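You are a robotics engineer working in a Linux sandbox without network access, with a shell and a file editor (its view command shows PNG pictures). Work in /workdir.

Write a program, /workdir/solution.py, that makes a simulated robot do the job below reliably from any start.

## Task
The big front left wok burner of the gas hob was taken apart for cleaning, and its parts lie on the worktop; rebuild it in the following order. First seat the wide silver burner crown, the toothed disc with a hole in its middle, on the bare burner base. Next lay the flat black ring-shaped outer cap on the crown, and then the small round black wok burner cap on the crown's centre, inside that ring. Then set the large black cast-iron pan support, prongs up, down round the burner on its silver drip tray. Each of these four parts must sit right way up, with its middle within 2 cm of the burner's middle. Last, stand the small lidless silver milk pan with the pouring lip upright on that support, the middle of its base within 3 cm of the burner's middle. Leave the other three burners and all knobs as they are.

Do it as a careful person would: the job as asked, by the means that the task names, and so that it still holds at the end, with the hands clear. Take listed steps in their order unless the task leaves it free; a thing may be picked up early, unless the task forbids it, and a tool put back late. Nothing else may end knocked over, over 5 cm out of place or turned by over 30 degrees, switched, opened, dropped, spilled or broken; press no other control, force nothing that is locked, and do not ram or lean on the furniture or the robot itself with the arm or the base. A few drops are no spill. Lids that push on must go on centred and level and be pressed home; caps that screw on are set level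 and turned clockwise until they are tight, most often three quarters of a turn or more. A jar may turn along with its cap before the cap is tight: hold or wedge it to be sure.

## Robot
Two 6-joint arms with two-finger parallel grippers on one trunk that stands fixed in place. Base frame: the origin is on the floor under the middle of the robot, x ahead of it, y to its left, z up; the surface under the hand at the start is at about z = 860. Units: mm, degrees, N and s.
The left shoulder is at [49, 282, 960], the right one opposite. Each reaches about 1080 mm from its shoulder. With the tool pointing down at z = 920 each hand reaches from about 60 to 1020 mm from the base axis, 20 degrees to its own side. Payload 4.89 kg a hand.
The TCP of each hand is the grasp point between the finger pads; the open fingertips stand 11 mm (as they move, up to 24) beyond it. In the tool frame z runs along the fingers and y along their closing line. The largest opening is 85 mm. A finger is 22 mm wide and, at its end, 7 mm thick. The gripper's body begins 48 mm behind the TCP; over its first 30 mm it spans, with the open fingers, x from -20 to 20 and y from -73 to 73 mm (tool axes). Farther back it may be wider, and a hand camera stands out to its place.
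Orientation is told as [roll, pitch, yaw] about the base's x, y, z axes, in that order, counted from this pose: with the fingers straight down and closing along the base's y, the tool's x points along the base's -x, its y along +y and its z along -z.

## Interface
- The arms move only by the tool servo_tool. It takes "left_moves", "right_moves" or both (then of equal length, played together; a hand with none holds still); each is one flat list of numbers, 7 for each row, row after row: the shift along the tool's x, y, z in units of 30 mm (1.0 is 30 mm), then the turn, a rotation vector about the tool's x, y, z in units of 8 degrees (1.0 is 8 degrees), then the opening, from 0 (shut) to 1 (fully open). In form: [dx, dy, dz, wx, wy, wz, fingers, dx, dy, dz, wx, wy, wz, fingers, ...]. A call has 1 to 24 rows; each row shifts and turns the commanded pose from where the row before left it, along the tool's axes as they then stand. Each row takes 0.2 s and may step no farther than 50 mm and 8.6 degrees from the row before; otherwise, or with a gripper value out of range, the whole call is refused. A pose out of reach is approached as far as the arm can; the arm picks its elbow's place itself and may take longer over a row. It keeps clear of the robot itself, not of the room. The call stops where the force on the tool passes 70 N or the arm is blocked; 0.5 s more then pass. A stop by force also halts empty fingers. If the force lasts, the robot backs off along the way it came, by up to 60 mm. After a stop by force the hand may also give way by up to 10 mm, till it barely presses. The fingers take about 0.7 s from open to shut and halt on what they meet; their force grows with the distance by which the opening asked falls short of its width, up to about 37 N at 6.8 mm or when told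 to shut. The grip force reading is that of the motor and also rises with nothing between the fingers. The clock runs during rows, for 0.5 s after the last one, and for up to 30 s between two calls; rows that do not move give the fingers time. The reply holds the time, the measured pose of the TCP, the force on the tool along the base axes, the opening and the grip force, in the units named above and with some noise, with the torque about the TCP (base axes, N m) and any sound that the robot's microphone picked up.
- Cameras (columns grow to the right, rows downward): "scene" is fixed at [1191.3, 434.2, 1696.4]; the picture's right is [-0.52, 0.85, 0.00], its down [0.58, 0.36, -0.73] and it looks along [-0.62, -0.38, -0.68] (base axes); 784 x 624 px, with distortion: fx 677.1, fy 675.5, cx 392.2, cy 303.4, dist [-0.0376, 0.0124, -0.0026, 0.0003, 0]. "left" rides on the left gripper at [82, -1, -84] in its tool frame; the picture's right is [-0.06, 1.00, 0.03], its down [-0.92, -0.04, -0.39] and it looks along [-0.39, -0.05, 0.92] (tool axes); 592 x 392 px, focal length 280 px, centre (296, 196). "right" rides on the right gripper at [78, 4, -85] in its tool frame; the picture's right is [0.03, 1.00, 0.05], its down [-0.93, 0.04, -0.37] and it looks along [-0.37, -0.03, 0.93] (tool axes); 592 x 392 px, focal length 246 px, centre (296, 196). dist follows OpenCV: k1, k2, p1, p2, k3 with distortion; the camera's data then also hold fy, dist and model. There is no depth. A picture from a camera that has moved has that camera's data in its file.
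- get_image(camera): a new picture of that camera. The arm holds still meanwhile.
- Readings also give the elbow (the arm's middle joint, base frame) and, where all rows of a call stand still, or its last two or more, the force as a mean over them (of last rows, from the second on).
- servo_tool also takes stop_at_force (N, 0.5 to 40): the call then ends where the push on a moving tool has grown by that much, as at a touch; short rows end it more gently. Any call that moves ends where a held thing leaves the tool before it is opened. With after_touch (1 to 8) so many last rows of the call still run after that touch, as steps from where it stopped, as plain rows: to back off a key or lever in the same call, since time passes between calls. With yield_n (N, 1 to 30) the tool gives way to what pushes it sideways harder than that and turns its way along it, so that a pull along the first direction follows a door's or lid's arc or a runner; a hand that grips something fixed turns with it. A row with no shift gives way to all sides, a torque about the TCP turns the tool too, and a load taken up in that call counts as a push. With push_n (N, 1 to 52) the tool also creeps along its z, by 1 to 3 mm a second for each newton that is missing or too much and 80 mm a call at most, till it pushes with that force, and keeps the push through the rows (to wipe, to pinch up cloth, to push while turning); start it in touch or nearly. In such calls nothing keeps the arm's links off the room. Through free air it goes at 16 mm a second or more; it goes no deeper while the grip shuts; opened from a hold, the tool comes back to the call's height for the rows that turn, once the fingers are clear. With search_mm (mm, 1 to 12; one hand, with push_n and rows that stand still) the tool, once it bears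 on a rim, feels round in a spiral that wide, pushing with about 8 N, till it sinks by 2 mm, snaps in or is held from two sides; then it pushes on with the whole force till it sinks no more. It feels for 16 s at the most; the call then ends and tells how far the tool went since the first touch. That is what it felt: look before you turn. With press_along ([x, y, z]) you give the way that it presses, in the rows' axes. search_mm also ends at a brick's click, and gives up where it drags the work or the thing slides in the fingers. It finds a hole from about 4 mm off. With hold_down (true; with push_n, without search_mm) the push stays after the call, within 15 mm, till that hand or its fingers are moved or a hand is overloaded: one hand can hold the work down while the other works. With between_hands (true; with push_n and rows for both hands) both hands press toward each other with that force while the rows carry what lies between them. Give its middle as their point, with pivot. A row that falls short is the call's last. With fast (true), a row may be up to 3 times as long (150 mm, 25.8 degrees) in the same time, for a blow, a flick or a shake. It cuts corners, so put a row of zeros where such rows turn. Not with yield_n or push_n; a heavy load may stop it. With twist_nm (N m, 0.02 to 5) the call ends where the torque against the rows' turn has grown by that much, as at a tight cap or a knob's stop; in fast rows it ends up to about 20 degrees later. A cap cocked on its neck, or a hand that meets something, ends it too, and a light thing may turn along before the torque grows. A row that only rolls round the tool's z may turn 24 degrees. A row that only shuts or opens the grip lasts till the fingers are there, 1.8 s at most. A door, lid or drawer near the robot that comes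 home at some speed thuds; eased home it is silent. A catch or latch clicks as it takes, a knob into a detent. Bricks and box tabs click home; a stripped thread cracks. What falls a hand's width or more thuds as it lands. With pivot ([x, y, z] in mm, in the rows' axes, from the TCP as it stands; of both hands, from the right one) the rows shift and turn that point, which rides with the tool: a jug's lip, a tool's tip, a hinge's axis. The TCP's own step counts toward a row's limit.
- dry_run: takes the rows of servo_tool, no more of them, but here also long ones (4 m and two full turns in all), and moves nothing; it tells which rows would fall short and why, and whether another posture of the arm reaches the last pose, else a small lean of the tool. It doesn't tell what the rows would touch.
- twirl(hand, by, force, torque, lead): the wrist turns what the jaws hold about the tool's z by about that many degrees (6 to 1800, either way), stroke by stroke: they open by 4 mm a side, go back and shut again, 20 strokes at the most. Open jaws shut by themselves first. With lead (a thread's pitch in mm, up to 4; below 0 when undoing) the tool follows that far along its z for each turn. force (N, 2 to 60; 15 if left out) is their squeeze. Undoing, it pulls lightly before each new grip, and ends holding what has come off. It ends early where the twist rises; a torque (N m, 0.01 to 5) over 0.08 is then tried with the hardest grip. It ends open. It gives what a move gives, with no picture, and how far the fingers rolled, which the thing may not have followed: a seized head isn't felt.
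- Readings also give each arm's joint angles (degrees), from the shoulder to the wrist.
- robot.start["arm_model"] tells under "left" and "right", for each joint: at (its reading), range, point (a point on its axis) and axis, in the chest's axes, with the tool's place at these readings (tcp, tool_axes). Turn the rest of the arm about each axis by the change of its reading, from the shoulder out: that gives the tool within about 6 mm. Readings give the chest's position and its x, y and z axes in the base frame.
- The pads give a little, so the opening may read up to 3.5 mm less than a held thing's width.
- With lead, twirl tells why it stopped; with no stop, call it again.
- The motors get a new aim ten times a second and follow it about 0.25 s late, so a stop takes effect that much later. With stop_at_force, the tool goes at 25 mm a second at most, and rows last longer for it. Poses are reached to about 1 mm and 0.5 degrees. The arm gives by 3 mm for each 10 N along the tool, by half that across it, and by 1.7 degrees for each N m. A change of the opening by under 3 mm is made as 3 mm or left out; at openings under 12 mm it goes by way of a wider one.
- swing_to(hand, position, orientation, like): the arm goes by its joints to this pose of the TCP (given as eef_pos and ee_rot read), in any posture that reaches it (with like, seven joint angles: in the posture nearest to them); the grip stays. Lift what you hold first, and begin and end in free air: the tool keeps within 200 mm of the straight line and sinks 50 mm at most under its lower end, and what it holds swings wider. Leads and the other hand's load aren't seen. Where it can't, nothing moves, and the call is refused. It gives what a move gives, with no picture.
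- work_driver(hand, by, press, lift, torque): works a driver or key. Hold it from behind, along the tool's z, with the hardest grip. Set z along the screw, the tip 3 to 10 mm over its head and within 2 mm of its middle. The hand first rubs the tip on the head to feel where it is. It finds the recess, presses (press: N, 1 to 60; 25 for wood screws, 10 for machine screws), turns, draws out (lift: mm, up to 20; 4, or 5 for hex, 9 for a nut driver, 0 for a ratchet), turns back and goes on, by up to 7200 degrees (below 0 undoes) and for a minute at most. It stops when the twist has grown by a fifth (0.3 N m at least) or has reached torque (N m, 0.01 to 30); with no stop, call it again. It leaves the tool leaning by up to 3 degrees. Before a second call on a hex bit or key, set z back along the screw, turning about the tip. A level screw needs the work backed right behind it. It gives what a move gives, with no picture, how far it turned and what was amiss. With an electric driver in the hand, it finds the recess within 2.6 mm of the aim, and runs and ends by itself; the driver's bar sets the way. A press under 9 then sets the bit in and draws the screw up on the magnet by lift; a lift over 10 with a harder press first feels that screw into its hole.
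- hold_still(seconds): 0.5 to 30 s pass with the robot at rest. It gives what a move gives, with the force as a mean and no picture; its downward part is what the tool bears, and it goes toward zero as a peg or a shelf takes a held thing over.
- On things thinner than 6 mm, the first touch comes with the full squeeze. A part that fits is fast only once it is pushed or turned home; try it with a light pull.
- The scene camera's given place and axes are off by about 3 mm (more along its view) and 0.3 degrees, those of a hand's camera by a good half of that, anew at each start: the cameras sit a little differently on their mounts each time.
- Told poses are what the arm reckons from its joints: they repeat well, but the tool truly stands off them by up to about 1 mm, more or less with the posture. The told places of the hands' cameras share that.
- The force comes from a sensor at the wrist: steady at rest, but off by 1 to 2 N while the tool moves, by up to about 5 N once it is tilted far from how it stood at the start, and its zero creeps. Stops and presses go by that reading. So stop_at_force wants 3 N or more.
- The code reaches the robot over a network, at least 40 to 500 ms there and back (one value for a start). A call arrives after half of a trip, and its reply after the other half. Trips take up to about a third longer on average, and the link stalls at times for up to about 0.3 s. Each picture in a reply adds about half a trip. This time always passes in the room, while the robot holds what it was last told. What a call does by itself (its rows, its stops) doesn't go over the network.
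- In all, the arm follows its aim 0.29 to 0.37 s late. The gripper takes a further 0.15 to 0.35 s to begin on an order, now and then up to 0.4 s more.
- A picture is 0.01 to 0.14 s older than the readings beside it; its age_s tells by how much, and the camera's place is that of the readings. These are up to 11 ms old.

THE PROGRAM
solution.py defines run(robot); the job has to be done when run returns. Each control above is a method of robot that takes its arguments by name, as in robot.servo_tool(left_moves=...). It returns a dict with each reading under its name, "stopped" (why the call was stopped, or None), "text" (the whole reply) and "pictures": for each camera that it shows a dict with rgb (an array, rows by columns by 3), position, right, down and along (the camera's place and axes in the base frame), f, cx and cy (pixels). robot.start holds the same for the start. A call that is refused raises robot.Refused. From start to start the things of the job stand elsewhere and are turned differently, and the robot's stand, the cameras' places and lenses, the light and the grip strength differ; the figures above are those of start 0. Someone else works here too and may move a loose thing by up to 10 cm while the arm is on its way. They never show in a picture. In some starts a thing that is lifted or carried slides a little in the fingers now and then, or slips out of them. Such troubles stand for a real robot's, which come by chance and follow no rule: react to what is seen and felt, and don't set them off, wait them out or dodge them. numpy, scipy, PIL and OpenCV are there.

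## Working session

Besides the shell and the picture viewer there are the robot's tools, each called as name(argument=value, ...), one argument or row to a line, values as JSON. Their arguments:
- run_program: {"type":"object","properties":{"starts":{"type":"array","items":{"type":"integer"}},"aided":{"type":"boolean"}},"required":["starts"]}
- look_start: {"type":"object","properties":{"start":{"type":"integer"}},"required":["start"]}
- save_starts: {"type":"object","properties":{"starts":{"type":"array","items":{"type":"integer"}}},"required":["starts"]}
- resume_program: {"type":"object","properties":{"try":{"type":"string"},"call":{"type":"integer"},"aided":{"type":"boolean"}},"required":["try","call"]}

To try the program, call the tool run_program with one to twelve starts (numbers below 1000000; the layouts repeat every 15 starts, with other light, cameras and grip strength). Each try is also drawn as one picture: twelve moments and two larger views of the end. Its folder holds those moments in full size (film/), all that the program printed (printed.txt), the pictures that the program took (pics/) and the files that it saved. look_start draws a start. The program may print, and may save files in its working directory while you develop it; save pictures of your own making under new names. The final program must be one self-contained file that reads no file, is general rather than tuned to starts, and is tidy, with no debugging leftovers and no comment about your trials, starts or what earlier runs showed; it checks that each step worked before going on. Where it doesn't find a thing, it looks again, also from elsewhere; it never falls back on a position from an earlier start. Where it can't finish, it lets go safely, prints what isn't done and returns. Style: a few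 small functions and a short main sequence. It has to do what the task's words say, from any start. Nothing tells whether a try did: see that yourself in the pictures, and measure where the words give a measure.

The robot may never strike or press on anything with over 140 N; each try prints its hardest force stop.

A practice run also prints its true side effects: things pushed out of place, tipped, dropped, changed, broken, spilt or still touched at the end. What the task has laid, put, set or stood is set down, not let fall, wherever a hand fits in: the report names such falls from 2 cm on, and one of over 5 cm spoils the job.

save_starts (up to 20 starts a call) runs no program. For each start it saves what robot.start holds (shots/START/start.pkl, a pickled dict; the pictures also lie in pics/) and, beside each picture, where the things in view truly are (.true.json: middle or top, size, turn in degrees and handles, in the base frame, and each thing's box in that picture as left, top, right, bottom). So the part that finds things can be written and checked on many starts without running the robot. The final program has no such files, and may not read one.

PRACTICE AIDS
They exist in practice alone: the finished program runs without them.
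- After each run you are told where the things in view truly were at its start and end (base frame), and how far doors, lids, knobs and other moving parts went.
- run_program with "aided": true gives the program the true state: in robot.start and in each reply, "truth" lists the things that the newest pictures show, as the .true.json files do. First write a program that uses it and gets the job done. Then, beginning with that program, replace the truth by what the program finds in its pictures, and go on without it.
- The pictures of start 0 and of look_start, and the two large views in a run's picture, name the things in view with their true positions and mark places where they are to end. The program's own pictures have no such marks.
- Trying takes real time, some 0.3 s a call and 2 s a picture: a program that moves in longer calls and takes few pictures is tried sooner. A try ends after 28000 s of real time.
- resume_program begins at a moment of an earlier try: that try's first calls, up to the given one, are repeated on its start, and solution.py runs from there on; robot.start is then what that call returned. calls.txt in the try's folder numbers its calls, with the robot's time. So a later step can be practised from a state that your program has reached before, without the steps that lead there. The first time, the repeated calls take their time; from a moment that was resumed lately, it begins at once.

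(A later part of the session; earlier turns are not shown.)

```bash
cd /workdir && sed -n 400,800p dev/main.py
```

```text
        return plane, np.hypot(forearm @ heading(plane), forearm[2]), bearing(-link @ pose.axes), forearm[2]

    def strain(self, pose, rise):
        """How awkward it is to come down to a pose from that high; infinite if out of reach or too low for the arm."""
        _, stretch, roll, height = self.posture(pose + UP * rise)
        if not (195 < stretch < 811 and abs(roll) < 160 and height - rise > 70):
            return np.inf
        return 0.3 * max(0, stretch - 780, 320 - stretch) + 0.03 * abs(roll) + 0.2 * max(0, abs(roll) - 100)

    def drawn_in(self, pose):
        """The pose, brought toward the shoulder as far as the arm's length demands."""
        while self.posture(pose)[1] > 812:
            pose += -3 * heading(bearing(pose.point - self.base))
        return pose

    def send(self, rows, **stop):
        for first in range(0, len(rows), 24):
            moves = [float(value) for row in rows[first:first + 24] for value in (*row, self.opening / FULLY_OPEN)]
            try:
                self.state = self.robot.servo_tool(**{f"{self.side}_moves": moves}, **stop)
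            except self.robot.Refused:
                return False
            if self.state["stopped"]:
                return False
        return True

    def go(self, goal, step=40.0, **stop):
        """Moves in a straight line, rolling the way that the wrist can. False if it was stopped."""
        start, yaws, leans = self.pose, [], []
        for pose in (start, goal):
            plane = self.posture(pose)[0]
            leans.append(heading(bearing(pose.axes[:, 2]) - 90) * (180 - pose.tilt))
            yaws.append(plane + (bearing(turn(-leans[-1]) @ pose.axes[:, 1]) - plane + 90) % 360 - 180)
        way, angle = goal.point - start.point, abs(yaws[1] - yaws[0]) + np.linalg.norm(leans[1] - leans[0])
        count = int(max(np.linalg.norm(way) / step, angle / 8)) + 1
        axes = [turn(lean) @ turn(UP * yaw) @ FINGERS_DOWN
                for yaw, lean in zip(np.linspace(*yaws, count + 1), np.linspace(*leans, count + 1))]
        rows = [[*(way @ now / count / 30), *(turn_vector(now.T @ then) / 8)] for now, then in zip(axes, axes[1:])]
        return self.send(rows + [[0] * 6], **stop)

    def set_fingers(self, opening):
        self.opening = min(float(opening), FULLY_OPEN)
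        self.send([[0] * 6])

    def pinch(self, part, grasp):
        """Goes down round the part, feeling for what is in the way, and shuts if the fingers got deep enough."""
        grip = part.grip
        self.opening = grip.opening
        if self.go(grasp + UP * 30, step=5, stop_at_force=6) and self.go(grasp + UP * 8, step=4, stop_at_force=5):
            if not self.go(grasp + UP * -grip.feel, step=1.2, stop_at_force=4):
                self.go(self.pose + UP * (finger_length(grip.width) - finger_length(grip.opening) - 0.7))
        if self.pose.point[2] - grasp.point[2] < grip.depth + 1.5:
            self.set_fingers(grip.width - SQUEEZE)
        return self.holds(part)

    def lower(self, goal, force):
        """Goes above the goal, then down until it touches, or a little past the goal."""
        self.go(goal + UP * max(12, self.pose.point[2] - goal.point[2]), step=10)
        if self.go(goal + UP * 10, step=4, stop_at_force=force):
            self.go(goal + UP * -6, step=1.2, stop_at_force=force)

    def withdraw(self, height):
        """Lets go with little opening and rises clear."""
        if self.squeezes():
            self.set_fingers(self.read("finger_gap") + 8)
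        self.go(self.drawn_in(self.pose + UP * 30), step=8)
        self.go(self.drawn_in(self.pose + UP * max(50, height - self.pose.point[2])))

    def park(self):
        if across(self.pose.point - self.home.point) > 20:
            self.go(self.home)

    def look(self):
        """Takes a picture. The open fingers in it tell how far the camera sits off its given place."""
        view = View(self.robot.get_image(camera=self.side)["pictures"][self.side])
        tool, gap = self.pose, self.read("finger_gap")
        if gap > FULLY_OPEN - 1.5:
            for shift in grid((3, 3, 6), (6, 6, 6)):
                seen, share = fit([view], FINGERS, tool @ Pose(shift), (4, 0, 0, 0), (12, 8, 5, 3, 2, 1.5))
                if share > self.camera_share:
                    self.camera_error, self.camera_share = (tool.point - seen.point) @ tool.axes, share
        view.eye += tool.axes @ self.camera_error
        view.hide_fingers(tool, gap)
        return view

    def look_at(self, point, distance, aside=0):
        """Takes a picture of a point from as straight above it as the arm reaches."""
        for lean in range(0, 50, 2):
            axes = turn(heading(bearing(point - self.base) - 90) * lean) @ FINGERS_DOWN
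            pose = Pose(point - axes @ [80 - distance / 4, aside, distance - 84], axes)
            if self.posture(pose)[1] < 800:
                break
        self.opening = FULLY_OPEN
        self.go(self.drawn_in(pose))
        return self.look()


def crowding(tool, grip, obstacles):
    """How near the fingers, knuckles and camera come to obstacles, each given as its top's middle and its radius."""
    tip = finger_length(grip.width)
    balls = [((80, 0, -84), 50)]
    for side in (1, -1):
        balls += [((0, side * (grip.width / 2 + 4), tip), 24), ((0, side * (grip.opening / 2 + 15), tip - 60), 30)]
    depth = 0
    for (middle, size), (top, radius) in itertools.product(balls, obstacles):
        apart = tool(middle) - top
        depth += max(0, size - np.hypot(max(0, across(apart) - radius), max(0, apart[2])))
    return depth


def hand_over(part, giver, taker, grip):
    """Turns the held part over by passing it from hand to hand. False if the taker did not get it."""
    side = np.sign(taker.base[1])
    meeting = Pose([555, 0, 1180], turn(heading(-60 * side - 90) * 90) @ turn(UP * 65 * side) @ FINGERS_DOWN)
    opposite = grip.inverse() @ part.grip.overturned(Pose()).turned(UP * 90 * side) @ grip
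    back = -50 * meeting.axes[:, 2]
    taker.opening = part.grip.opening
    if (giver.go(giver.pose + UP * 20, step=6) and giver.go(giver.drawn_in(giver.pose + UP * 150))
            and giver.go(meeting @ opposite) and taker.go(meeting + 3 * back) and taker.go(meeting + back)
            and taker.go(giver.pose @ opposite, step=5, stop_at_force=8)):
        taker.set_fingers(part.grip.width - SQUEEZE)
    (giver if taker.holds(part) else taker).set_fingers(part.grip.opening)
    taker.go(taker.pose + back, step=10)
    giver.go(Pose(meeting.point - [0, 300 * side, 0], FINGERS_DOWN))
    taker.go(Pose(meeting.point + [0, 150 * side, -100], FINGERS_DOWN))
    return taker.holds(part)


@dataclass
class Plan:
    hand: Hand
    last_hand: Hand  # the one that sets the part down
    start: Pose  # the part, turned so that its x points to where it is gripped
    goal: Pose
    grip: Pose  # the tool in that frame


# ---------------------------------------------------------------- the job

class Job:
    STATIONS = ((530, -470), (530, -170), (800, -140), (530, 460), (840, 340), (840, 100), (530, 150))

    def __init__(self, robot):
        self.hands = [Hand(robot, "left"), Hand(robot, "right")]
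        self.worktop = 860.0
        self.views, self.sighted = [], {}  # the last survey
        self.placed = {}
        self.origins = {}  # where each part lay, and so left room on the worktop
        self.bumps = []  # where a finger met something on its way to a part
        self.moves_left = 30

    def use(self, hand):
        """Gets the other hand out of this one's way."""
        for other in self.hands:
            if other is not hand:
                other.park()
        return hand

    def hand_near(self, point):
        return self.use(min(self.hands, key=lambda hand: across(point - hand.base)))

    def survey(self, shift):
        points = [np.array([x, y, self.worktop]) + shift for x, y in self.STATIONS]
        self.views, self.sighted = [self.hand_near(point).look_at(point, 440) for point in points], {}

    def is_loose(self, pose):
        """False for places inside the hob and for those of the like parts of the other burners."""
        x, y, z = pose.point - self.placed[BASE].point
        return not (x > -110 and y < 150 and z < -30) and not (x > -40 and z > -2 and np.hypot(x, y) > 160)

    def candidates(self, part):
        """The distinct places where the last survey shows the part, likeliest first."""
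        if part not in self.sighted:
            places = self.sighted[part] = []
            for pose in sightings(self.views, part, self.worktop + np.array((42, 98) if part is BASE else (0, 84))):
                if (part is BASE or self.is_loose(pose)) and all(across(pose.point - p.point) > 25 for p in places):
                    places.append(pose)
        return self.sighted[part]

    def inspect(self, part, guess, size_doubt=0):
        """Measures the part in two close views; None if it is not near the guess."""
        hand = self.hand_near(guess.point)
        distance = max(2.3 * part.radius + part.height, self.worktop + 240 - guess.point[2])
        views = [hand.look_at(guess.point, distance, aside * distance) for aside in (-0.23, 0.23)]
        pose = measure(views, part, guess, size_doubt=size_doubt)
        if pose and part in (RING, CAP, SUPPORT) and across(pose.point - self.seat(part).point) < 8:
            self.review(views)
        return pose if pose and (part is BASE or self.is_loose(pose)) else None

    def review(self, views):
        """Follows the crown, which shifts in its play when touched. Once the ring is on, that shows it best."""
        if RING in self.placed:
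            before = self.placed[RING]
            after = self.placed[RING] = measure(views, RING, before, size_doubt=0) or before
        else:
            before = self.placed[CROWN]
            after = fit(views, CROWN.edges, before, (2, 0.5, 3, 0))[0]
        self.placed[CROWN] += (after.point - before.point) * [1, 1, 0]

    def find(self, part):
        """Surveys afresh, and from elsewhere, until the part is confirmed from close by."""
        for attempt in range(5):
            if attempt or not self.views:
                self.survey(heading(140 * attempt) * 15 * attempt)
            guesses = self.candidates(part)[:2 + attempt]
            if attempt == 1 and part is not BASE:  # a survey misses what leans on the burner
                guesses += [Pose(self.placed[BASE].point + heading(side) * 55 + UP * 5) for side in range(0, 360, 45)]
            for guess in guesses:
                pose = self.inspect(part, guess, size_doubt=2)
                if pose:
                    return pose
        raise Unfinished(f"the {part.name} was not found")

    def find_burner(self):
        self.placed[BASE] = self.find(BASE)
        self.worktop = self.placed[BASE].point[2] - BURNER_HEIGHT

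    def seat(self, part):
        """Where the part belongs: centred on the part that locates it."""
        under = self.placed[{RING: CROWN, CAP: CROWN, PAN: SUPPORT}.get(part, BASE)]
        level = self.placed.get(CROWN, self.placed[BASE])
        return Pose([*under.point[:2], level.point[2] + part.seat * level.size])

    def is_seated(self, part, pose):
        """Whether the part lies level on its seat and has not tipped the ring under it."""
        off = pose.point - self.seat(part).point
        rise = abs(off[2]) + part.radius * np.radians(pose.tilt)
        return across(off) < part.play and rise < part.rise and self.placed.get(RING, pose).tilt < 4

    def loose_parts(self, part):
        """The tops and radii of the other parts that still lie about."""
        return [(pose.point + UP * other.height, other.radius) for other in PARTS
                if other is not part and other not in self.placed for pose in self.candidates(other)[:1]]

    def obstacles(self, part):
        lugs = self.placed[CROWN](heading(np.arange(0, 360, 90)) * 33 + UP * 28) if CROWN in self.placed else []
        hob = (self.placed[BASE].point + [3000 - HOB_FRONT, 0, -12], 3000)
        return [hob] + self.loose_parts(part) + [(lug, 3) for lug in lugs] + [(bump, 10) for bump in self.bumps]

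    def hover(self, part, goal):
        """The pose above a goal at which the carried part clears all that is on the burner."""
        return goal.at(self.placed[BASE].point[2] + part.travel)

    def plan(self, part, start, goal):
        """The easiest way to take the part from start to goal, or None. Flat on its face, it should change hands."""
        obstacles, grip, best = self.obstacles(part), part.grip, (np.inf, None)
        ways = [(hand, hand, lean) for hand in self.hands for lean in grip.leans]
        if start.tilt > 170:
            ways += [(*hands, 0) for hands in itertools.permutations(self.hands)]
        if start.tilt > 90:
            start = grip.overturned(start)
        if part.radius * np.radians(start.tilt) < 2:  # too little to tell from level
            start = Pose(start.point, turn(UP * bearing(start.axes[:, 0])), start.size)
        starts = [start.turned(UP * side) for side in grip.sides]
        goals = [Pose(goal.point, turn(UP * side), start.size) for side in range(0, 360, 10)]
        rise = self.hover(part, goal).point[2] - goal.point[2]
        for (hand, last, lean), twist in itertools.product(ways, grip.twists):
            tool = grip.tool(twist, lean, start.size)
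            takes = [hand.strain(pose @ tool, 30) + 3 * crowding(pose @ tool, grip, obstacles)
                     - 2 * grip.radius * pose.axes[2, 0] for pose in starts]
            puts = [last.strain(pose @ tool, rise) + 3 * crowding(pose @ tool, grip, obstacles) for pose in goals]
            cost = min(takes) + min(puts) + 1.5 * abs(lean) + 30 * (last is not self.hands[0]) + 150 * (last is hand)
            if cost < best[0]:
                best = cost, Plan(hand, last, starts[np.argmin(takes)], goals[np.argmin(puts)], tool)
        return best[1]

    def take(self, part, plan):
        """Grips the part if it still lies where it was measured. Gives its pose in the hand, or None."""
        hand, grasp = self.use(plan.hand), plan.start @ plan.grip
        hand.opening = FULLY_OPEN
        hand.go(hand.drawn_in(grasp + UP * 115))
        hand.go(hand.drawn_in(grasp + UP * 75))
        pose, share = fit([hand.look()], part.edges, plan.start, (3, 0.5, 0.5, 0))
        off = pose.point - plan.start.point
        if share < 0.45 or np.linalg.norm(off) > 12:
            return None
        off[2] -= np.clip(off[2], -2, 2)  # one view tells the height only roughly
        if not hand.pinch(part, grasp + off):
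            outer_finger = plan.start.axes[:, 0] * part.grip.opening / 2
            self.bumps.append(hand.pose([0, 0, finger_length(part.grip.opening)]) + outer_finger)
            return None
        return measure_held(hand.look(), part, hand.pose, plan.grip.inverse() @ Pose(size=plan.start.size))

    def route(self, part, plan):
        """The part's way to above its goal: low over the worktop, then across the hob's edge clear of the knobs."""
        start, over = plan.start, self.hover(part, plan.goal)
        high = max(start.point[2] + 35, over.point[2] + 12)
        near, far = sorted((start.point, over.point), key=lambda point: point[0])
        if far[0] - near[0] < HOB_FRONT + 20:
            return [start.at(high), over]
        corner = Pose([far[0] - HOB_FRONT - part.radius, np.clip(near[1], far[1] - 80, far[1] + 80), high], over.axes)
        way = np.linspace(start.point, corner.point, 30)
        tops = [top[2] + 25 for top, radius in self.loose_parts(part)
                if across((way - top).T).min() < radius + part.radius + 40]
        leaves_hob = start.point[0] > over.point[0]
        handle_swings = part is PAN and start.axes[:, 0] @ over.axes[:, 0] < 0.3
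        low = high if leaves_hob or handle_swings else max([start.point[2] + 35] + tops)
        return [start.at(low), corner.at(low), corner, over]

    def carry(self, part, plan):
        """Lifts the part gently and brings it over its goal. False if it was lost or stopped on the way."""
        hand = plan.hand
        return (hand.go(hand.pose + UP * 20, step=6)
                and all(hand.go(hand.drawn_in(pose @ plan.grip), step=25) for pose in self.route(part, plan)))

    def set_down(self, part, plan, held):
        """Centres the part by eye and lowers it by touch. While it stops short, it tries nearby, then the best spot."""
        hand, shortfalls = plan.hand, []
        lowest = (plan.goal @ plan.grip).point[2] + part.rest
        shifts = [UP * 0] * 2 + [heading(side) * part.play * 0.4 for side in (0, 120, 240, 60, 180, 300)]
        for attempt in range(len(shifts) + 1):
            if attempt:
                hand.go(hand.pose + UP * 10, step=5)
            held = measure_held(hand.look(), part, hand.pose, held) or held
            tool = (plan.goal + shifts[attempt if attempt < len(shifts) else np.argmin(shortfalls)]) @ held.inverse()
            tool += UP * max(0, lowest - tool.point[2])
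            hand.lower(tool, part.touch)
            shortfalls.append(hand.pose.point[2] - tool.point[2])
            if not hand.holds(part) or shortfalls[-1] < part.slack:
                return

    def move(self, part, plan):
        """Carries out the plan. Gives the part's pose afterwards, or None if it has to be searched for."""
        hand, held = plan.hand, self.take(part, plan)
        if held and hand is not plan.last_hand and hand_over(part, hand, plan.last_hand, plan.grip):
            hand = self.use(plan.last_hand)
            plan = Plan(hand, hand, plan.goal, plan.goal, plan.grip)
        if held and hand is plan.last_hand and self.carry(part, plan):
            self.set_down(part, plan, held)
        elif held and hand.holds(part):
            hand.lower(plan.start @ plan.grip, part.touch)
        hand.withdraw(self.worktop + 150)
        return self.inspect(part, min(plan.start, plan.goal, key=lambda end: across(end.point - hand.pose.point)))

    def spare_places(self, part, pose):
        """Freed places on the worktop, away from this pose; first those known to be wide enough for the part."""
        freed = [other for other in reversed(self.origins) if other is part or other in self.placed]
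        places = [self.origins[other] for other in sorted(freed, key=lambda other: other.radius < part.radius)]
        return [place for place in places if across(place.point - pose.point) > 100]

    def next_plan(self, part, pose, aside):
        """To the seat, or to a spare place if that is asked for or if no hand reaches both ends."""
        goals = self.spare_places(part, pose)
        goals.insert(len(goals) if aside else 0, self.seat(part))
        plan = next(filter(None, (self.plan(part, pose, goal) for goal in goals)), None)
        if not plan or not self.moves_left:
            raise Unfinished(f"the {part.name} " + ("could not be seated" if plan else "is out of reach"))
        self.moves_left -= 1
        return plan

    def install(self, part):
        """Brings the part to its seat. If it went astray or will not sit, what it rests on is checked again first."""
        pose = self.inspect(part, self.placed.pop(part)) if part in self.placed else self.find(part)
        doubt = 0
        while not (pose and self.is_seated(part, pose)):
            if not pose:
                self.survey(0)
                pose, doubt = self.find(part), 3
                continue
            self.origins.setdefault(part, pose)
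            off = across(pose.point - self.seat(part).point)
            if off < part.radius + 100:
                doubt += 1 if off < 8 else 3
            elif doubt >= 3:
                doubt = 0
                self.find_burner() if part is CROWN else self.install(PARTS[PARTS.index(part) - 1])
            pose = self.move(part, self.next_plan(part, pose, aside=doubt >= 3 or pose.tilt > 90))
        self.placed[part], self.bumps = pose, []


def run(robot):
    job = Job(robot)
    try:
        job.find_burner()
        for part in PARTS:
            job.install(part)
    except Unfinished as trouble:
        print(f"Stopped: {trouble}. Not in place:", ", ".join(part.name for part in PARTS if part not in job.placed))
    for hand in job.hands:
        hand.park()
```

run_program(
  starts=[45000,45001,45002,45003,45004,45005,45006,45007],
)

```text
start 45000: the program ran to its end; ended at 312 s after 168 calls; force stops 0; side effects: none; picture: runs/049_start45000/film.png
truly, at the start (base frame, mm): wok burner crown middle [454.0, 104.0, 874.0], turned 91.0 degrees; wok burner base top [876.0, 67.0, 930.0], turned -96.0 degrees; ring-shaped outer burner cap middle [581.0, -158.0, 862.0], turned 73.0 degrees; wok burner head top [454.0, 104.0, 880.0], turned 91.0 degrees; wok burner cap middle [418.0, -177.0, 864.0], turned 114.0 degrees; large pan support middle [540.0, 337.0, 888.0], turned -118.0 degrees; wok burner drip tray top [876.0, 67.0, 918.0], turned -96.0 degrees; milk pan middle [462.0, -460.0, 909.0], turned -84.0 degrees; wok burner top [540.0, 337.0, 915.0], turned -117.0 degrees; battery middle [794.0, 347.0, 891.0], turned -68.0 degrees; back right burner knob middle [756.0, -206.0, 939.0], turned to 0.0 degrees (shut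 0.0, open 180.0); back left burner knob middle [763.0, -146.0, 939.0], turned to 0.0 degrees (shut 0.0, open 180.0); small burner knob middle [750.0, -267.0, 939.0], turned to 0.0 degrees (shut 0.0, open 180.0); back right burner knob top middle [756.0, -206.0, 926.0], slid to -0.0 (shut 0.0, open 3.0); back left burner knob top middle [763.0, -146.0, 926.0], slid to -0.0 (shut 0.0, open 3.0); wok burner knob middle [769.0, -85.0, 939.0], turned to 0.0 degrees (shut 0.0, open 180.0)
truly, at the end (base frame, mm): wok burner crown middle [876.0, 66.0, 944.0], turned 175.0 degrees; wok burner base top [876.0, 67.0, 930.0], turned -96.0 degrees; ring-shaped outer burner cap middle [876.0, 66.0, 950.0], turned 143.0 degrees; wok burner head top [876.0, 66.0, 950.0], turned 175.0 degrees; wok burner cap middle [876.0, 66.0, 954.0], turned 109.0 degrees; large pan support middle [876.0, 67.0, 946.0], turned -95.0 degrees; wok burner drip tray top [876.0, 67.0, 918.0], turned -96.0 degrees; milk pan middle [860.0, -7.0, 1023.0], turned -100.0 degrees; wok burner top [876.0, 67.0, 973.0], turned -94.0 degrees; measuring jug middle [386.0, -892.0, 932.0], turned -154.0 degrees
truly, parts that move: back right burner knob turns from 0 (shut) to 180 (open) degrees: 0 at the start, 0 to 0 on the way, 0 at the end; back left burner knob turns from 0 (shut) to 180 (open) degrees: 0 at the start, 0 to 0 on the way, 0 at the end; small burner knob turns from 0 (shut) to 180 (open) degrees: 0 at the start, 0 to 0 on the way, 0 at the end; back right burner knob top slides from 0 (shut) to 3 (open) mm: -0 at the start, -0 to -0 on the way, -0 at the end; back left burner knob top slides from 0 (shut) to 3 (open) mm: -0 at the start, -0 to -0 on the way, -0 at the end; wok burner knob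 turns from 0 (shut) to 180 (open) degrees: 0 at the start, 0 to 0 on the way, 0 at the end; small burner knob top slides from 0 (shut) to 3 (open) mm: -0 at the start, -0 to -0 on the way, -0 at the end; wok burner knob top slides from 0 (shut) to 3 (open) mm: -0 at the start, -0 to -0 on the way, -0 at the end

start 45001: the program ran to its end; ended at 324 s after 168 calls; force stops 0; side effects: none; picture: runs/049_start45001/film.png
truly, at the start (base frame, mm): wok burner crown middle [517.0, 194.0, 877.0], turned -91.0 degrees; wok burner base top [877.0, 282.0, 933.0], turned -84.0 degrees; ring-shaped outer burner cap middle [492.0, -33.0, 865.0], turned 78.0 degrees; wok burner head top [517.0, 194.0, 882.0], turned -91.0 degrees; wok burner cap middle [522.0, -175.0, 867.0], turned -102.0 degrees; large pan support middle [482.0, 418.0, 890.0], turned -152.0 degrees; wok burner drip tray top [877.0, 282.0, 921.0], turned -84.0 degrees; milk pan middle [667.0, -387.0, 912.0], turned -79.0 degrees; wok burner top [482.0, 418.0, 918.0], turned -151.0 degrees; battery middle [771.0, 457.0, 893.0], turned -99.0 degrees; battery middle [801.0, 531.0, 893.0], turned -92.0 degrees; battery drawer middle [790.0, 286.0, 879.0], slid to 0.0 (shut 0.0, open 82.0); sponge middle [410.0, 760.0, 879.0]
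truly, at the end (base frame, mm): wok burner crown middle [877.0, 283.0, 947.0], turned -81.0 degrees; wok burner base top [877.0, 282.0, 933.0], turned -84.0 degrees; ring-shaped outer burner cap middle [877.0, 283.0, 952.0], turned 93.0 degrees; wok burner head top [877.0, 283.0, 952.0], turned -81.0 degrees; large pan support middle [877.0, 282.0, 948.0], turned -165.0 degrees; milk pan middle [837.0, 219.0, 1025.0], turned -120.0 degrees; wok burner top [877.0, 282.0, 976.0], turned -164.0 degrees; measuring jug middle [575.0, -631.0, 935.0], turned -126.0 degrees; sponge middle [410.0, 760.0, 879.0]
truly, parts that move: battery drawer slides from 0 (shut) to 82 (open) mm: 0 at the start, 0 to 0 on the way, 0 at the end; small burner knob turns from 0 (shut) to 180 (open) degrees: 0 at the start, 0 to 0 on the way, 0 at the end; small burner knob top slides from 0 (shut) to 3 (open) mm: -0 at the start, -0 to -0 on the way, -0 at the end; back right burner knob turns from 0 (shut) to 180 (open) degrees: 0 at the start, 0 to 0 on the way, 0 at the end; back right burner knob top slides from 0 (shut) to 3 (open) mm: -0 at the start, -0 to -0 on the way, -0 at the end; back left burner knob turns from 0 (shut) to 180 (open) degrees: 0 at the start, 0 to 0 on the way, 0 at the end; back left burner knob top slides from 0 (shut) to 3 (open) mm: -0 at the start, -0 to -0 on the way, -0 at the end; wok burner knob turns from 0 (shut) to 180 (open) degrees: 0 at the start, 0 to 0 on the way, 0 at the end

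start 45002: the program ran to its end; ended at 481 s after 247 calls; force stops 0; side effects: none; picture: runs/049_start45002/film.png
truly, at the start (base frame, mm): wok burner crown middle [623.0, 165.0, 867.0], turned 161.0 degrees; wok burner base top [881.0, 134.0, 923.0], turned -90.0 degrees; ring-shaped outer burner cap middle [522.0, -94.0, 855.0], turned 91.0 degrees; wok burner head top [623.0, 165.0, 872.0], turned 161.0 degrees; wok burner cap middle [641.0, -218.0, 857.0], turned -85.0 degrees; large pan support middle [494.0, 380.0, 880.0], turned -178.0 degrees; wok burner drip tray top [881.0, 134.0, 911.0], turned -90.0 degrees; milk pan middle [601.0, -557.0, 902.0], turned -98.0 degrees; wok burner top [494.0, 380.0, 908.0], turned -177.0 degrees; battery drawer middle [794.0, 145.0, 869.0], slid to 0.0 (shut 0.0, open 82.0); battery middle [799.0, 410.0, 883.0], turned -40.0 degrees; wok burner knob middle [792.0, -29.0, 932.0], turned to 0.0 degrees (shut 0.0, open 180.0); back right burner knob middle [793.0, -151.0, 932.0], turned to 0.0 degrees (shut 0.0, open 180.0); battery middle [844.0, 332.0, 883.0], turned -74.0 degrees; small burner knob middle [793.0, -212.0, 932.0], turned to 0.0 degrees (shut 0.0, open 180.0); back left burner knob middle [792.0, -90.0, 932.0], turned to 0.0 degrees (shut 0.0, open 180.0)
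truly, at the end (base frame, mm): wok burner crown middle [881.0, 133.0, 937.0], turned -146.0 degrees; wok burner base top [881.0, 134.0, 923.0], turned -90.0 degrees; ring-shaped outer burner cap middle [881.0, 133.0, 942.0], turned -159.0 degrees; wok burner head top [881.0, 133.0, 942.0], turned -146.0 degrees; large pan support middle [880.0, 133.0, 938.0], turned 135.0 degrees; wok burner drip tray top [881.0, 134.0, 911.0], turned -90.0 degrees; milk pan middle [865.0, 61.0, 1015.0], turned -99.0 degrees; wok burner top [880.0, 133.0, 966.0], turned 136.0 degrees; sponge middle [505.0, 670.0, 869.0]; measuring jug middle [471.0, -805.0, 925.0], turned -128.0 degrees
truly, parts that move: battery drawer slides from 0 (shut) to 82 (open) mm: 0 at the start, 0 to 0 on the way, 0 at the end; wok burner knob turns from 0 (shut) to 180 (open) degrees: 0 at the start, 0 to 0 on the way, 0 at the end; back right burner knob turns from 0 (shut) to 180 (open) degrees: 0 at the start, 0 to 0 on the way, 0 at the end; small burner knob turns from 0 (shut) to 180 (open) degrees: 0 at the start, 0 to 0 on the way, 0 at the end; back left burner knob turns from 0 (shut) to 180 (open) degrees: 0 at the start, 0 to 0 on the way, 0 at the end; back right burner knob top slides from 0 (shut) to 3 (open) mm: -0 at the start, -0 to -0 on the way, -0 at the end; small burner knob top slides from 0 (shut) to 3 (open) mm: -0 at the start, -0 to -0 on the way, -0 at the end; back left burner knob top slides from 0 (shut) to 3 (open) mm: -0 at the start, -0 to -0 on the way, -0 at the end

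start 45003: the program ran to its end; ended at 438 s after 276 calls; force stops 0; side effects: none; picture: runs/049_start45003/film.png
truly, at the start (base frame, mm): wok burner crown middle [591.0, 361.0, 871.0], turned -157.0 degrees; wok burner base top [853.0, 287.0, 927.0], turned -83.0 degrees; ring-shaped outer burner cap middle [621.0, 49.0, 859.0], turned -152.0 degrees; wok burner head top [591.0, 361.0, 877.0], turned -157.0 degrees; wok burner cap middle [439.0, 66.0, 861.0], turned 54.0 degrees; large pan support middle [512.0, 537.0, 885.0], turned 99.0 degrees; wok burner drip tray top [853.0, 287.0, 915.0], turned -83.0 degrees; milk pan middle [565.0, -426.0, 906.0], turned -70.0 degrees; wok burner top [512.0, 537.0, 912.0], turned 100.0 degrees; battery middle [734.0, 469.0, 888.0], turned -112.0 degrees; battery middle [775.0, 580.0, 888.0], turned -88.0 degrees; back left burner knob middle [789.0, 55.0, 936.0], turned to 0.0 degrees (shut 0.0, open 180.0); back right burner knob middle [796.0, -6.0, 936.0], turned to 0.0 degrees (shut 0.0, open 180.0); wok burner knob middle [782.0, 115.0, 936.0], turned to 0.0 degrees (shut 0.0, open 180.0); sponge middle [410.0, 793.0, 873.0]; back left burner knob top middle [789.0, 55.0, 923.0], slid to -0.0 (shut 0.0, open 3.0)
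truly, at the end (base frame, mm): wok burner crown middle [854.0, 287.0, 941.0], turned -139.0 degrees; wok burner base top [853.0, 287.0, 927.0], turned -83.0 degrees; ring-shaped outer burner cap middle [855.0, 288.0, 946.0], turned -136.0 degrees; wok burner head top [854.0, 287.0, 947.0], turned -139.0 degrees; large pan support middle [854.0, 287.0, 943.0], turned 45.0 degrees; milk pan middle [817.0, 224.0, 1020.0], turned -120.0 degrees; wok burner top [854.0, 287.0, 970.0], turned 46.0 degrees; measuring jug middle [620.0, -738.0, 929.0], turned -60.0 degrees; sponge middle [410.0, 793.0, 873.0]
truly, parts that move: back left burner knob turns from 0 (shut) to 180 (open) degrees: 0 at the start, 0 to 0 on the way, 0 at the end; back right burner knob turns from 0 (shut) to 180 (open) degrees: 0 at the start, 0 to 0 on the way, 0 at the end; wok burner knob turns from 0 (shut) to 180 (open) degrees: 0 at the start, 0 to 0 on the way, 0 at the end; back left burner knob top slides from 0 (shut) to 3 (open) mm: -0 at the start, -0 to -0 on the way, -0 at the end; back right burner knob top slides from 0 (shut) to 3 (open) mm: -0 at the start, -0 to -0 on the way, -0 at the end; wok burner knob top slides from 0 (shut) to 3 (open) mm: -0 at the start, -0 to -0 on the way, -0 at the end; small burner knob turns from 0 (shut) to 180 (open) degrees: 0 at the start, 0 to 0 on the way, 0 at the end; small burner knob top slides from 0 (shut) to 3 (open) mm: -0 at the start, -0 to -0 on the way, -0 at the end

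start 45004: the program ran to its end; ended at 299 s after 166 calls; force stops 0; side effects: none; picture: runs/049_start45004/film.png
truly, at the start (base frame, mm): wok burner crown middle [517.0, 190.0, 876.0], turned -84.0 degrees; wok burner base top [855.0, 219.0, 931.0], turned -88.0 degrees; ring-shaped outer burner cap middle [573.0, 10.0, 864.0], turned 128.0 degrees; wok burner head top [517.0, 190.0, 881.0], turned -84.0 degrees; wok burner cap middle [439.0, -218.0, 866.0], turned 66.0 degrees; large pan support middle [563.0, 377.0, 889.0], turned -178.0 degrees; wok burner drip tray top [855.0, 219.0, 919.0], turned -88.0 degrees; milk pan middle [498.0, -467.0, 911.0], turned -71.0 degrees; wok burner top [563.0, 377.0, 917.0], turned -177.0 degrees; small burner knob middle [774.0, -129.0, 940.0], turned to 0.0 degrees (shut 0.0, open 180.0); back right burner knob middle [772.0, -68.0, 940.0], turned to 0.0 degrees (shut 0.0, open 180.0); small burner knob top middle [774.0, -129.0, 927.0], slid to -0.0 (shut 0.0, open 3.0); back right burner knob top middle [772.0, -68.0, 927.0], slid to -0.0 (shut 0.0, open 3.0); back left burner knob middle [771.0, -7.0, 940.0], turned to 0.0 degrees (shut 0.0, open 180.0); back left burner knob top middle [771.0, -7.0, 927.0], slid to -0.0 (shut 0.0, open 3.0); battery drawer middle [768.0, 229.0, 878.0], slid to 0.0 (shut 0.0, open 82.0)
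truly, at the end (base frame, mm): wok burner crown middle [855.0, 219.0, 946.0], turned -107.0 degrees; wok burner base top [855.0, 219.0, 931.0], turned -88.0 degrees; ring-shaped outer burner cap middle [856.0, 219.0, 951.0], turned 98.0 degrees; wok burner head top [855.0, 219.0, 951.0], turned -107.0 degrees; large pan support middle [856.0, 218.0, 947.0], turned 165.0 degrees; milk pan middle [839.0, 145.0, 1024.0], turned -100.0 degrees; wok burner top [856.0, 218.0, 975.0], turned 166.0 degrees; measuring jug middle [508.0, -715.0, 934.0], turned -126.0 degrees
truly, parts that move: small burner knob turns from 0 (shut) to 180 (open) degrees: 0 at the start, 0 to 0 on the way, 0 at the end; back right burner knob turns from 0 (shut) to 180 (open) degrees: 0 at the start, 0 to 0 on the way, 0 at the end; small burner knob top slides from 0 (shut) to 3 (open) mm: -0 at the start, -0 to -0 on the way, -0 at the end; back right burner knob top slides from 0 (shut) to 3 (open) mm: -0 at the start, -0 to -0 on the way, -0 at the end; back left burner knob turns from 0 (shut) to 180 (open) degrees: 0 at the start, 0 to 0 on the way, 0 at the end; back left burner knob top slides from 0 (shut) to 3 (open) mm: -0 at the start, -0 to -0 on the way, -0 at the end; battery drawer slides from 0 (shut) to 82 (open) mm: 0 at the start, 0 to 0 on the way, 0 at the end; wok burner knob turns from 0 (shut) to 180 (open) degrees: 0 at the start, 0 to 0 on the way, 0 at the end

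start 45005: the program ran to its end; ended at 486 s after 251 calls; force stops 0; side effects: none; picture: runs/049_start45005/film.png
truly, at the start (base frame, mm): wok burner crown middle [541.0, 110.0, 882.0], turned -30.0 degrees; wok burner base top [877.0, 96.0, 937.0], turned -93.0 degrees; ring-shaped outer burner cap middle [565.0, -89.0, 869.0], turned 75.0 degrees; wok burner head top [541.0, 110.0, 887.0], turned -30.0 degrees; wok burner cap middle [592.0, -283.0, 872.0], turned -67.0 degrees; large pan support middle [537.0, 311.0, 895.0], turned 2.0 degrees; wok burner drip tray top [877.0, 96.0, 925.0], turned -93.0 degrees; milk pan middle [457.0, -500.0, 917.0], turned -111.0 degrees; wok burner top [537.0, 311.0, 923.0], turned 3.0 degrees; small burner knob middle [770.0, -244.0, 946.0], turned to 0.0 degrees (shut 0.0, open 180.0); back right burner knob middle [773.0, -183.0, 946.0], turned to 0.0 degrees (shut 0.0, open 180.0); small burner knob top middle [770.0, -244.0, 933.0], slid to -0.0 (shut 0.0, open 3.0); back right burner knob top middle [773.0, -183.0, 933.0], slid to -0.0 (shut 0.0, open 3.0); back left burner knob middle [776.0, -122.0, 946.0], turned to 0.0 degrees (shut 0.0, open 180.0); back left burner knob top middle [776.0, -122.0, 933.0], slid to -0.0 (shut 0.0, open 3.0); wok burner knob middle [779.0, -61.0, 946.0], turned to 0.0 degrees (shut 0.0, open 180.0)
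truly, at the end (base frame, mm): ring-shaped outer burner cap middle [879.0, 96.0, 957.0], turned 174.0 degrees; wok burner head top [878.0, 95.0, 957.0], turned 110.0 degrees; large pan support middle [879.0, 97.0, 953.0], turned 26.0 degrees; milk pan middle [864.0, 22.0, 1030.0], turned -100.0 degrees; wok burner top [879.0, 97.0, 981.0], turned 27.0 degrees; sponge middle [495.0, 621.0, 884.0]; measuring jug middle [455.0, -801.0, 940.0], turned -127.0 degrees
truly, parts that move: small burner knob turns from 0 (shut) to 180 (open) degrees: 0 at the start, 0 to 0 on the way, 0 at the end; back right burner knob turns from 0 (shut) to 180 (open) degrees: 0 at the start, 0 to 0 on the way, 0 at the end; small burner knob top slides from 0 (shut) to 3 (open) mm: -0 at the start, -0 to -0 on the way, -0 at the end; back right burner knob top slides from 0 (shut) to 3 (open) mm: -0 at the start, -0 to -0 on the way, -0 at the end; back left burner knob turns from 0 (shut) to 180 (open) degrees: 0 at the start, 0 to 0 on the way, 0 at the end; back left burner knob top slides from 0 (shut) to 3 (open) mm: -0 at the start, -0 to -0 on the way, -0 at the end; wok burner knob turns from 0 (shut) to 180 (open) degrees: 0 at the start, 0 to 0 on the way, 0 at the end; wok burner knob top slides from 0 (shut) to 3 (open) mm: -0 at the start, -0 to -0 on the way, -0 at the end

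start 45006: the program ran to its end; ended at 337 s after 168 calls; force stops 0; side effects: none; picture: runs/049_start45006/film.png
truly, at the start (base frame, mm): wok burner crown middle [511.0, 187.0, 878.0], turned -76.0 degrees; wok burner base top [882.0, 271.0, 934.0], turned -85.0 degrees; ring-shaped outer burner cap middle [518.0, -19.0, 866.0], turned 172.0 degrees; wok burner head top [511.0, 187.0, 883.0], turned -76.0 degrees; wok burner cap middle [500.0, -150.0, 868.0], turned -53.0 degrees; large pan support middle [492.0, 485.0, 891.0], turned 90.0 degrees; wok burner drip tray top [882.0, 271.0, 922.0], turned -85.0 degrees; milk pan middle [658.0, -273.0, 913.0], turned -83.0 degrees; wok burner top [492.0, 485.0, 919.0], turned 91.0 degrees; battery middle [745.0, 520.0, 894.0], turned -106.0 degrees; battery middle [822.0, 530.0, 894.0], turned -127.0 degrees; battery drawer middle [795.0, 276.0, 880.0], slid to 0.0 (shut 0.0, open 82.0); back right burner knob middle [816.0, -20.0, 943.0], turned to 0.0 degrees (shut 0.0, open 180.0); small burner knob middle [821.0, -80.0, 943.0], turned to 0.0 degrees (shut 0.0, open 180.0); back right burner knob top middle [816.0, -20.0, 930.0], slid to -0.0 (shut 0.0, open 3.0); back left burner knob middle [811.0, 41.0, 943.0], turned to 0.0 degrees (shut 0.0, open 180.0)
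truly, at the end (base frame, mm): wok burner crown middle [883.0, 271.0, 948.0], turned -65.0 degrees; wok burner base top [882.0, 271.0, 934.0], turned -85.0 degrees; ring-shaped outer burner cap middle [883.0, 270.0, 953.0], turned -178.0 degrees; wok burner head top [883.0, 271.0, 953.0], turned -65.0 degrees; large pan support middle [884.0, 270.0, 949.0], turned 115.0 degrees; milk pan middle [843.0, 204.0, 1026.0], turned -120.0 degrees; wok burner top [884.0, 270.0, 977.0], turned 116.0 degrees; measuring jug middle [590.0, -764.0, 936.0], turned -27.0 degrees; sponge middle [470.0, 797.0, 880.0]
truly, parts that move: battery drawer slides from 0 (shut) to 82 (open) mm: 0 at the start, 0 to 0 on the way, 0 at the end; back right burner knob turns from 0 (shut) to 180 (open) degrees: 0 at the start, 0 to 0 on the way, 0 at the end; small burner knob turns from 0 (shut) to 180 (open) degrees: 0 at the start, 0 to 0 on the way, 0 at the end; back right burner knob top slides from 0 (shut) to 3 (open) mm: -0 at the start, -0 to -0 on the way, -0 at the end; back left burner knob turns from 0 (shut) to 180 (open) degrees: 0 at the start, 0 to 0 on the way, 0 at the end; small burner knob top slides from 0 (shut) to 3 (open) mm: -0 at the start, -0 to -0 on the way, -0 at the end; back left burner knob top slides from 0 (shut) to 3 (open) mm: -0 at the start, -0 to -0 on the way, -0 at the end; wok burner knob turns from 0 (shut) to 180 (open) degrees: 0 at the start, 0 to 0 on the way, 0 at the end

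start 45007: the program ran to its end; ended at 354 s after 173 calls; force stops 0; side effects: none; picture: runs/049_start45007/film.png
truly, at the start (base frame, mm): wok burner crown middle [480.0, 138.0, 870.0], turned 126.0 degrees; wok burner base top [867.0, 243.0, 926.0], turned -85.0 degrees; ring-shaped outer burner cap middle [495.0, -23.0, 858.0], turned -68.0 degrees; wok burner head top [480.0, 138.0, 875.0], turned 126.0 degrees; wok burner cap middle [553.0, -149.0, 860.0], turned 149.0 degrees; large pan support middle [560.0, 404.0, 884.0], turned 164.0 degrees; wok burner drip tray top [867.0, 243.0, 914.0], turned -85.0 degrees; milk pan middle [654.0, -437.0, 905.0], turned -70.0 degrees; wok burner top [560.0, 404.0, 912.0], turned 165.0 degrees; small burner knob middle [806.0, -108.0, 935.0], turned to 0.0 degrees (shut 0.0, open 180.0); small burner knob top middle [806.0, -108.0, 922.0], slid to -0.0 (shut 0.0, open 3.0); battery middle [765.0, 428.0, 886.0], turned -128.0 degrees; back right burner knob middle [801.0, -47.0, 935.0], turned to 0.0 degrees (shut 0.0, open 180.0); back right burner knob top middle [801.0, -47.0, 922.0], slid to -0.0 (shut 0.0, open 3.0); battery middle [765.0, 517.0, 886.0], turned -102.0 degrees; back left burner knob middle [796.0, 13.0, 935.0], turned to 0.0 degrees (shut 0.0, open 180.0)
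truly, at the end (base frame, mm): wok burner crown middle [867.0, 243.0, 940.0], turned 148.0 degrees; wok burner base top [867.0, 243.0, 926.0], turned -85.0 degrees; ring-shaped outer burner cap middle [868.0, 243.0, 945.0], turned -19.0 degrees; wok burner head top [867.0, 243.0, 945.0], turned 148.0 degrees; large pan support middle [868.0, 242.0, 941.0], turned 145.0 degrees; milk pan middle [841.0, 174.0, 1018.0], turned -111.0 degrees; wok burner top [868.0, 242.0, 969.0], turned 146.0 degrees; sponge middle [497.0, 678.0, 872.0]; measuring jug middle [591.0, -749.0, 928.0], turned -119.0 degrees
truly, parts that move: small burner knob turns from 0 (shut) to 180 (open) degrees: 0 at the start, 0 to 0 on the way, 0 at the end; small burner knob top slides from 0 (shut) to 3 (open) mm: -0 at the start, -0 to -0 on the way, -0 at the end; back right burner knob turns from 0 (shut) to 180 (open) degrees: 0 at the start, 0 to 0 on the way, 0 at the end; back right burner knob top slides from 0 (shut) to 3 (open) mm: -0 at the start, -0 to -0 on the way, -0 at the end; back left burner knob turns from 0 (shut) to 180 (open) degrees: 0 at the start, 0 to 0 on the way, 0 at the end; back left burner knob top slides from 0 (shut) to 3 (open) mm: -0 at the start, -0 to -0 on the way, -0 at the end; wok burner knob turns from 0 (shut) to 180 (open) degrees: 0 at the start, 0 to 0 on the way, 0 at the end; battery drawer slides from 0 (shut) to 82 (open) mm: 0 at the start, 0 to 0 on the way, 0 at the end
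```

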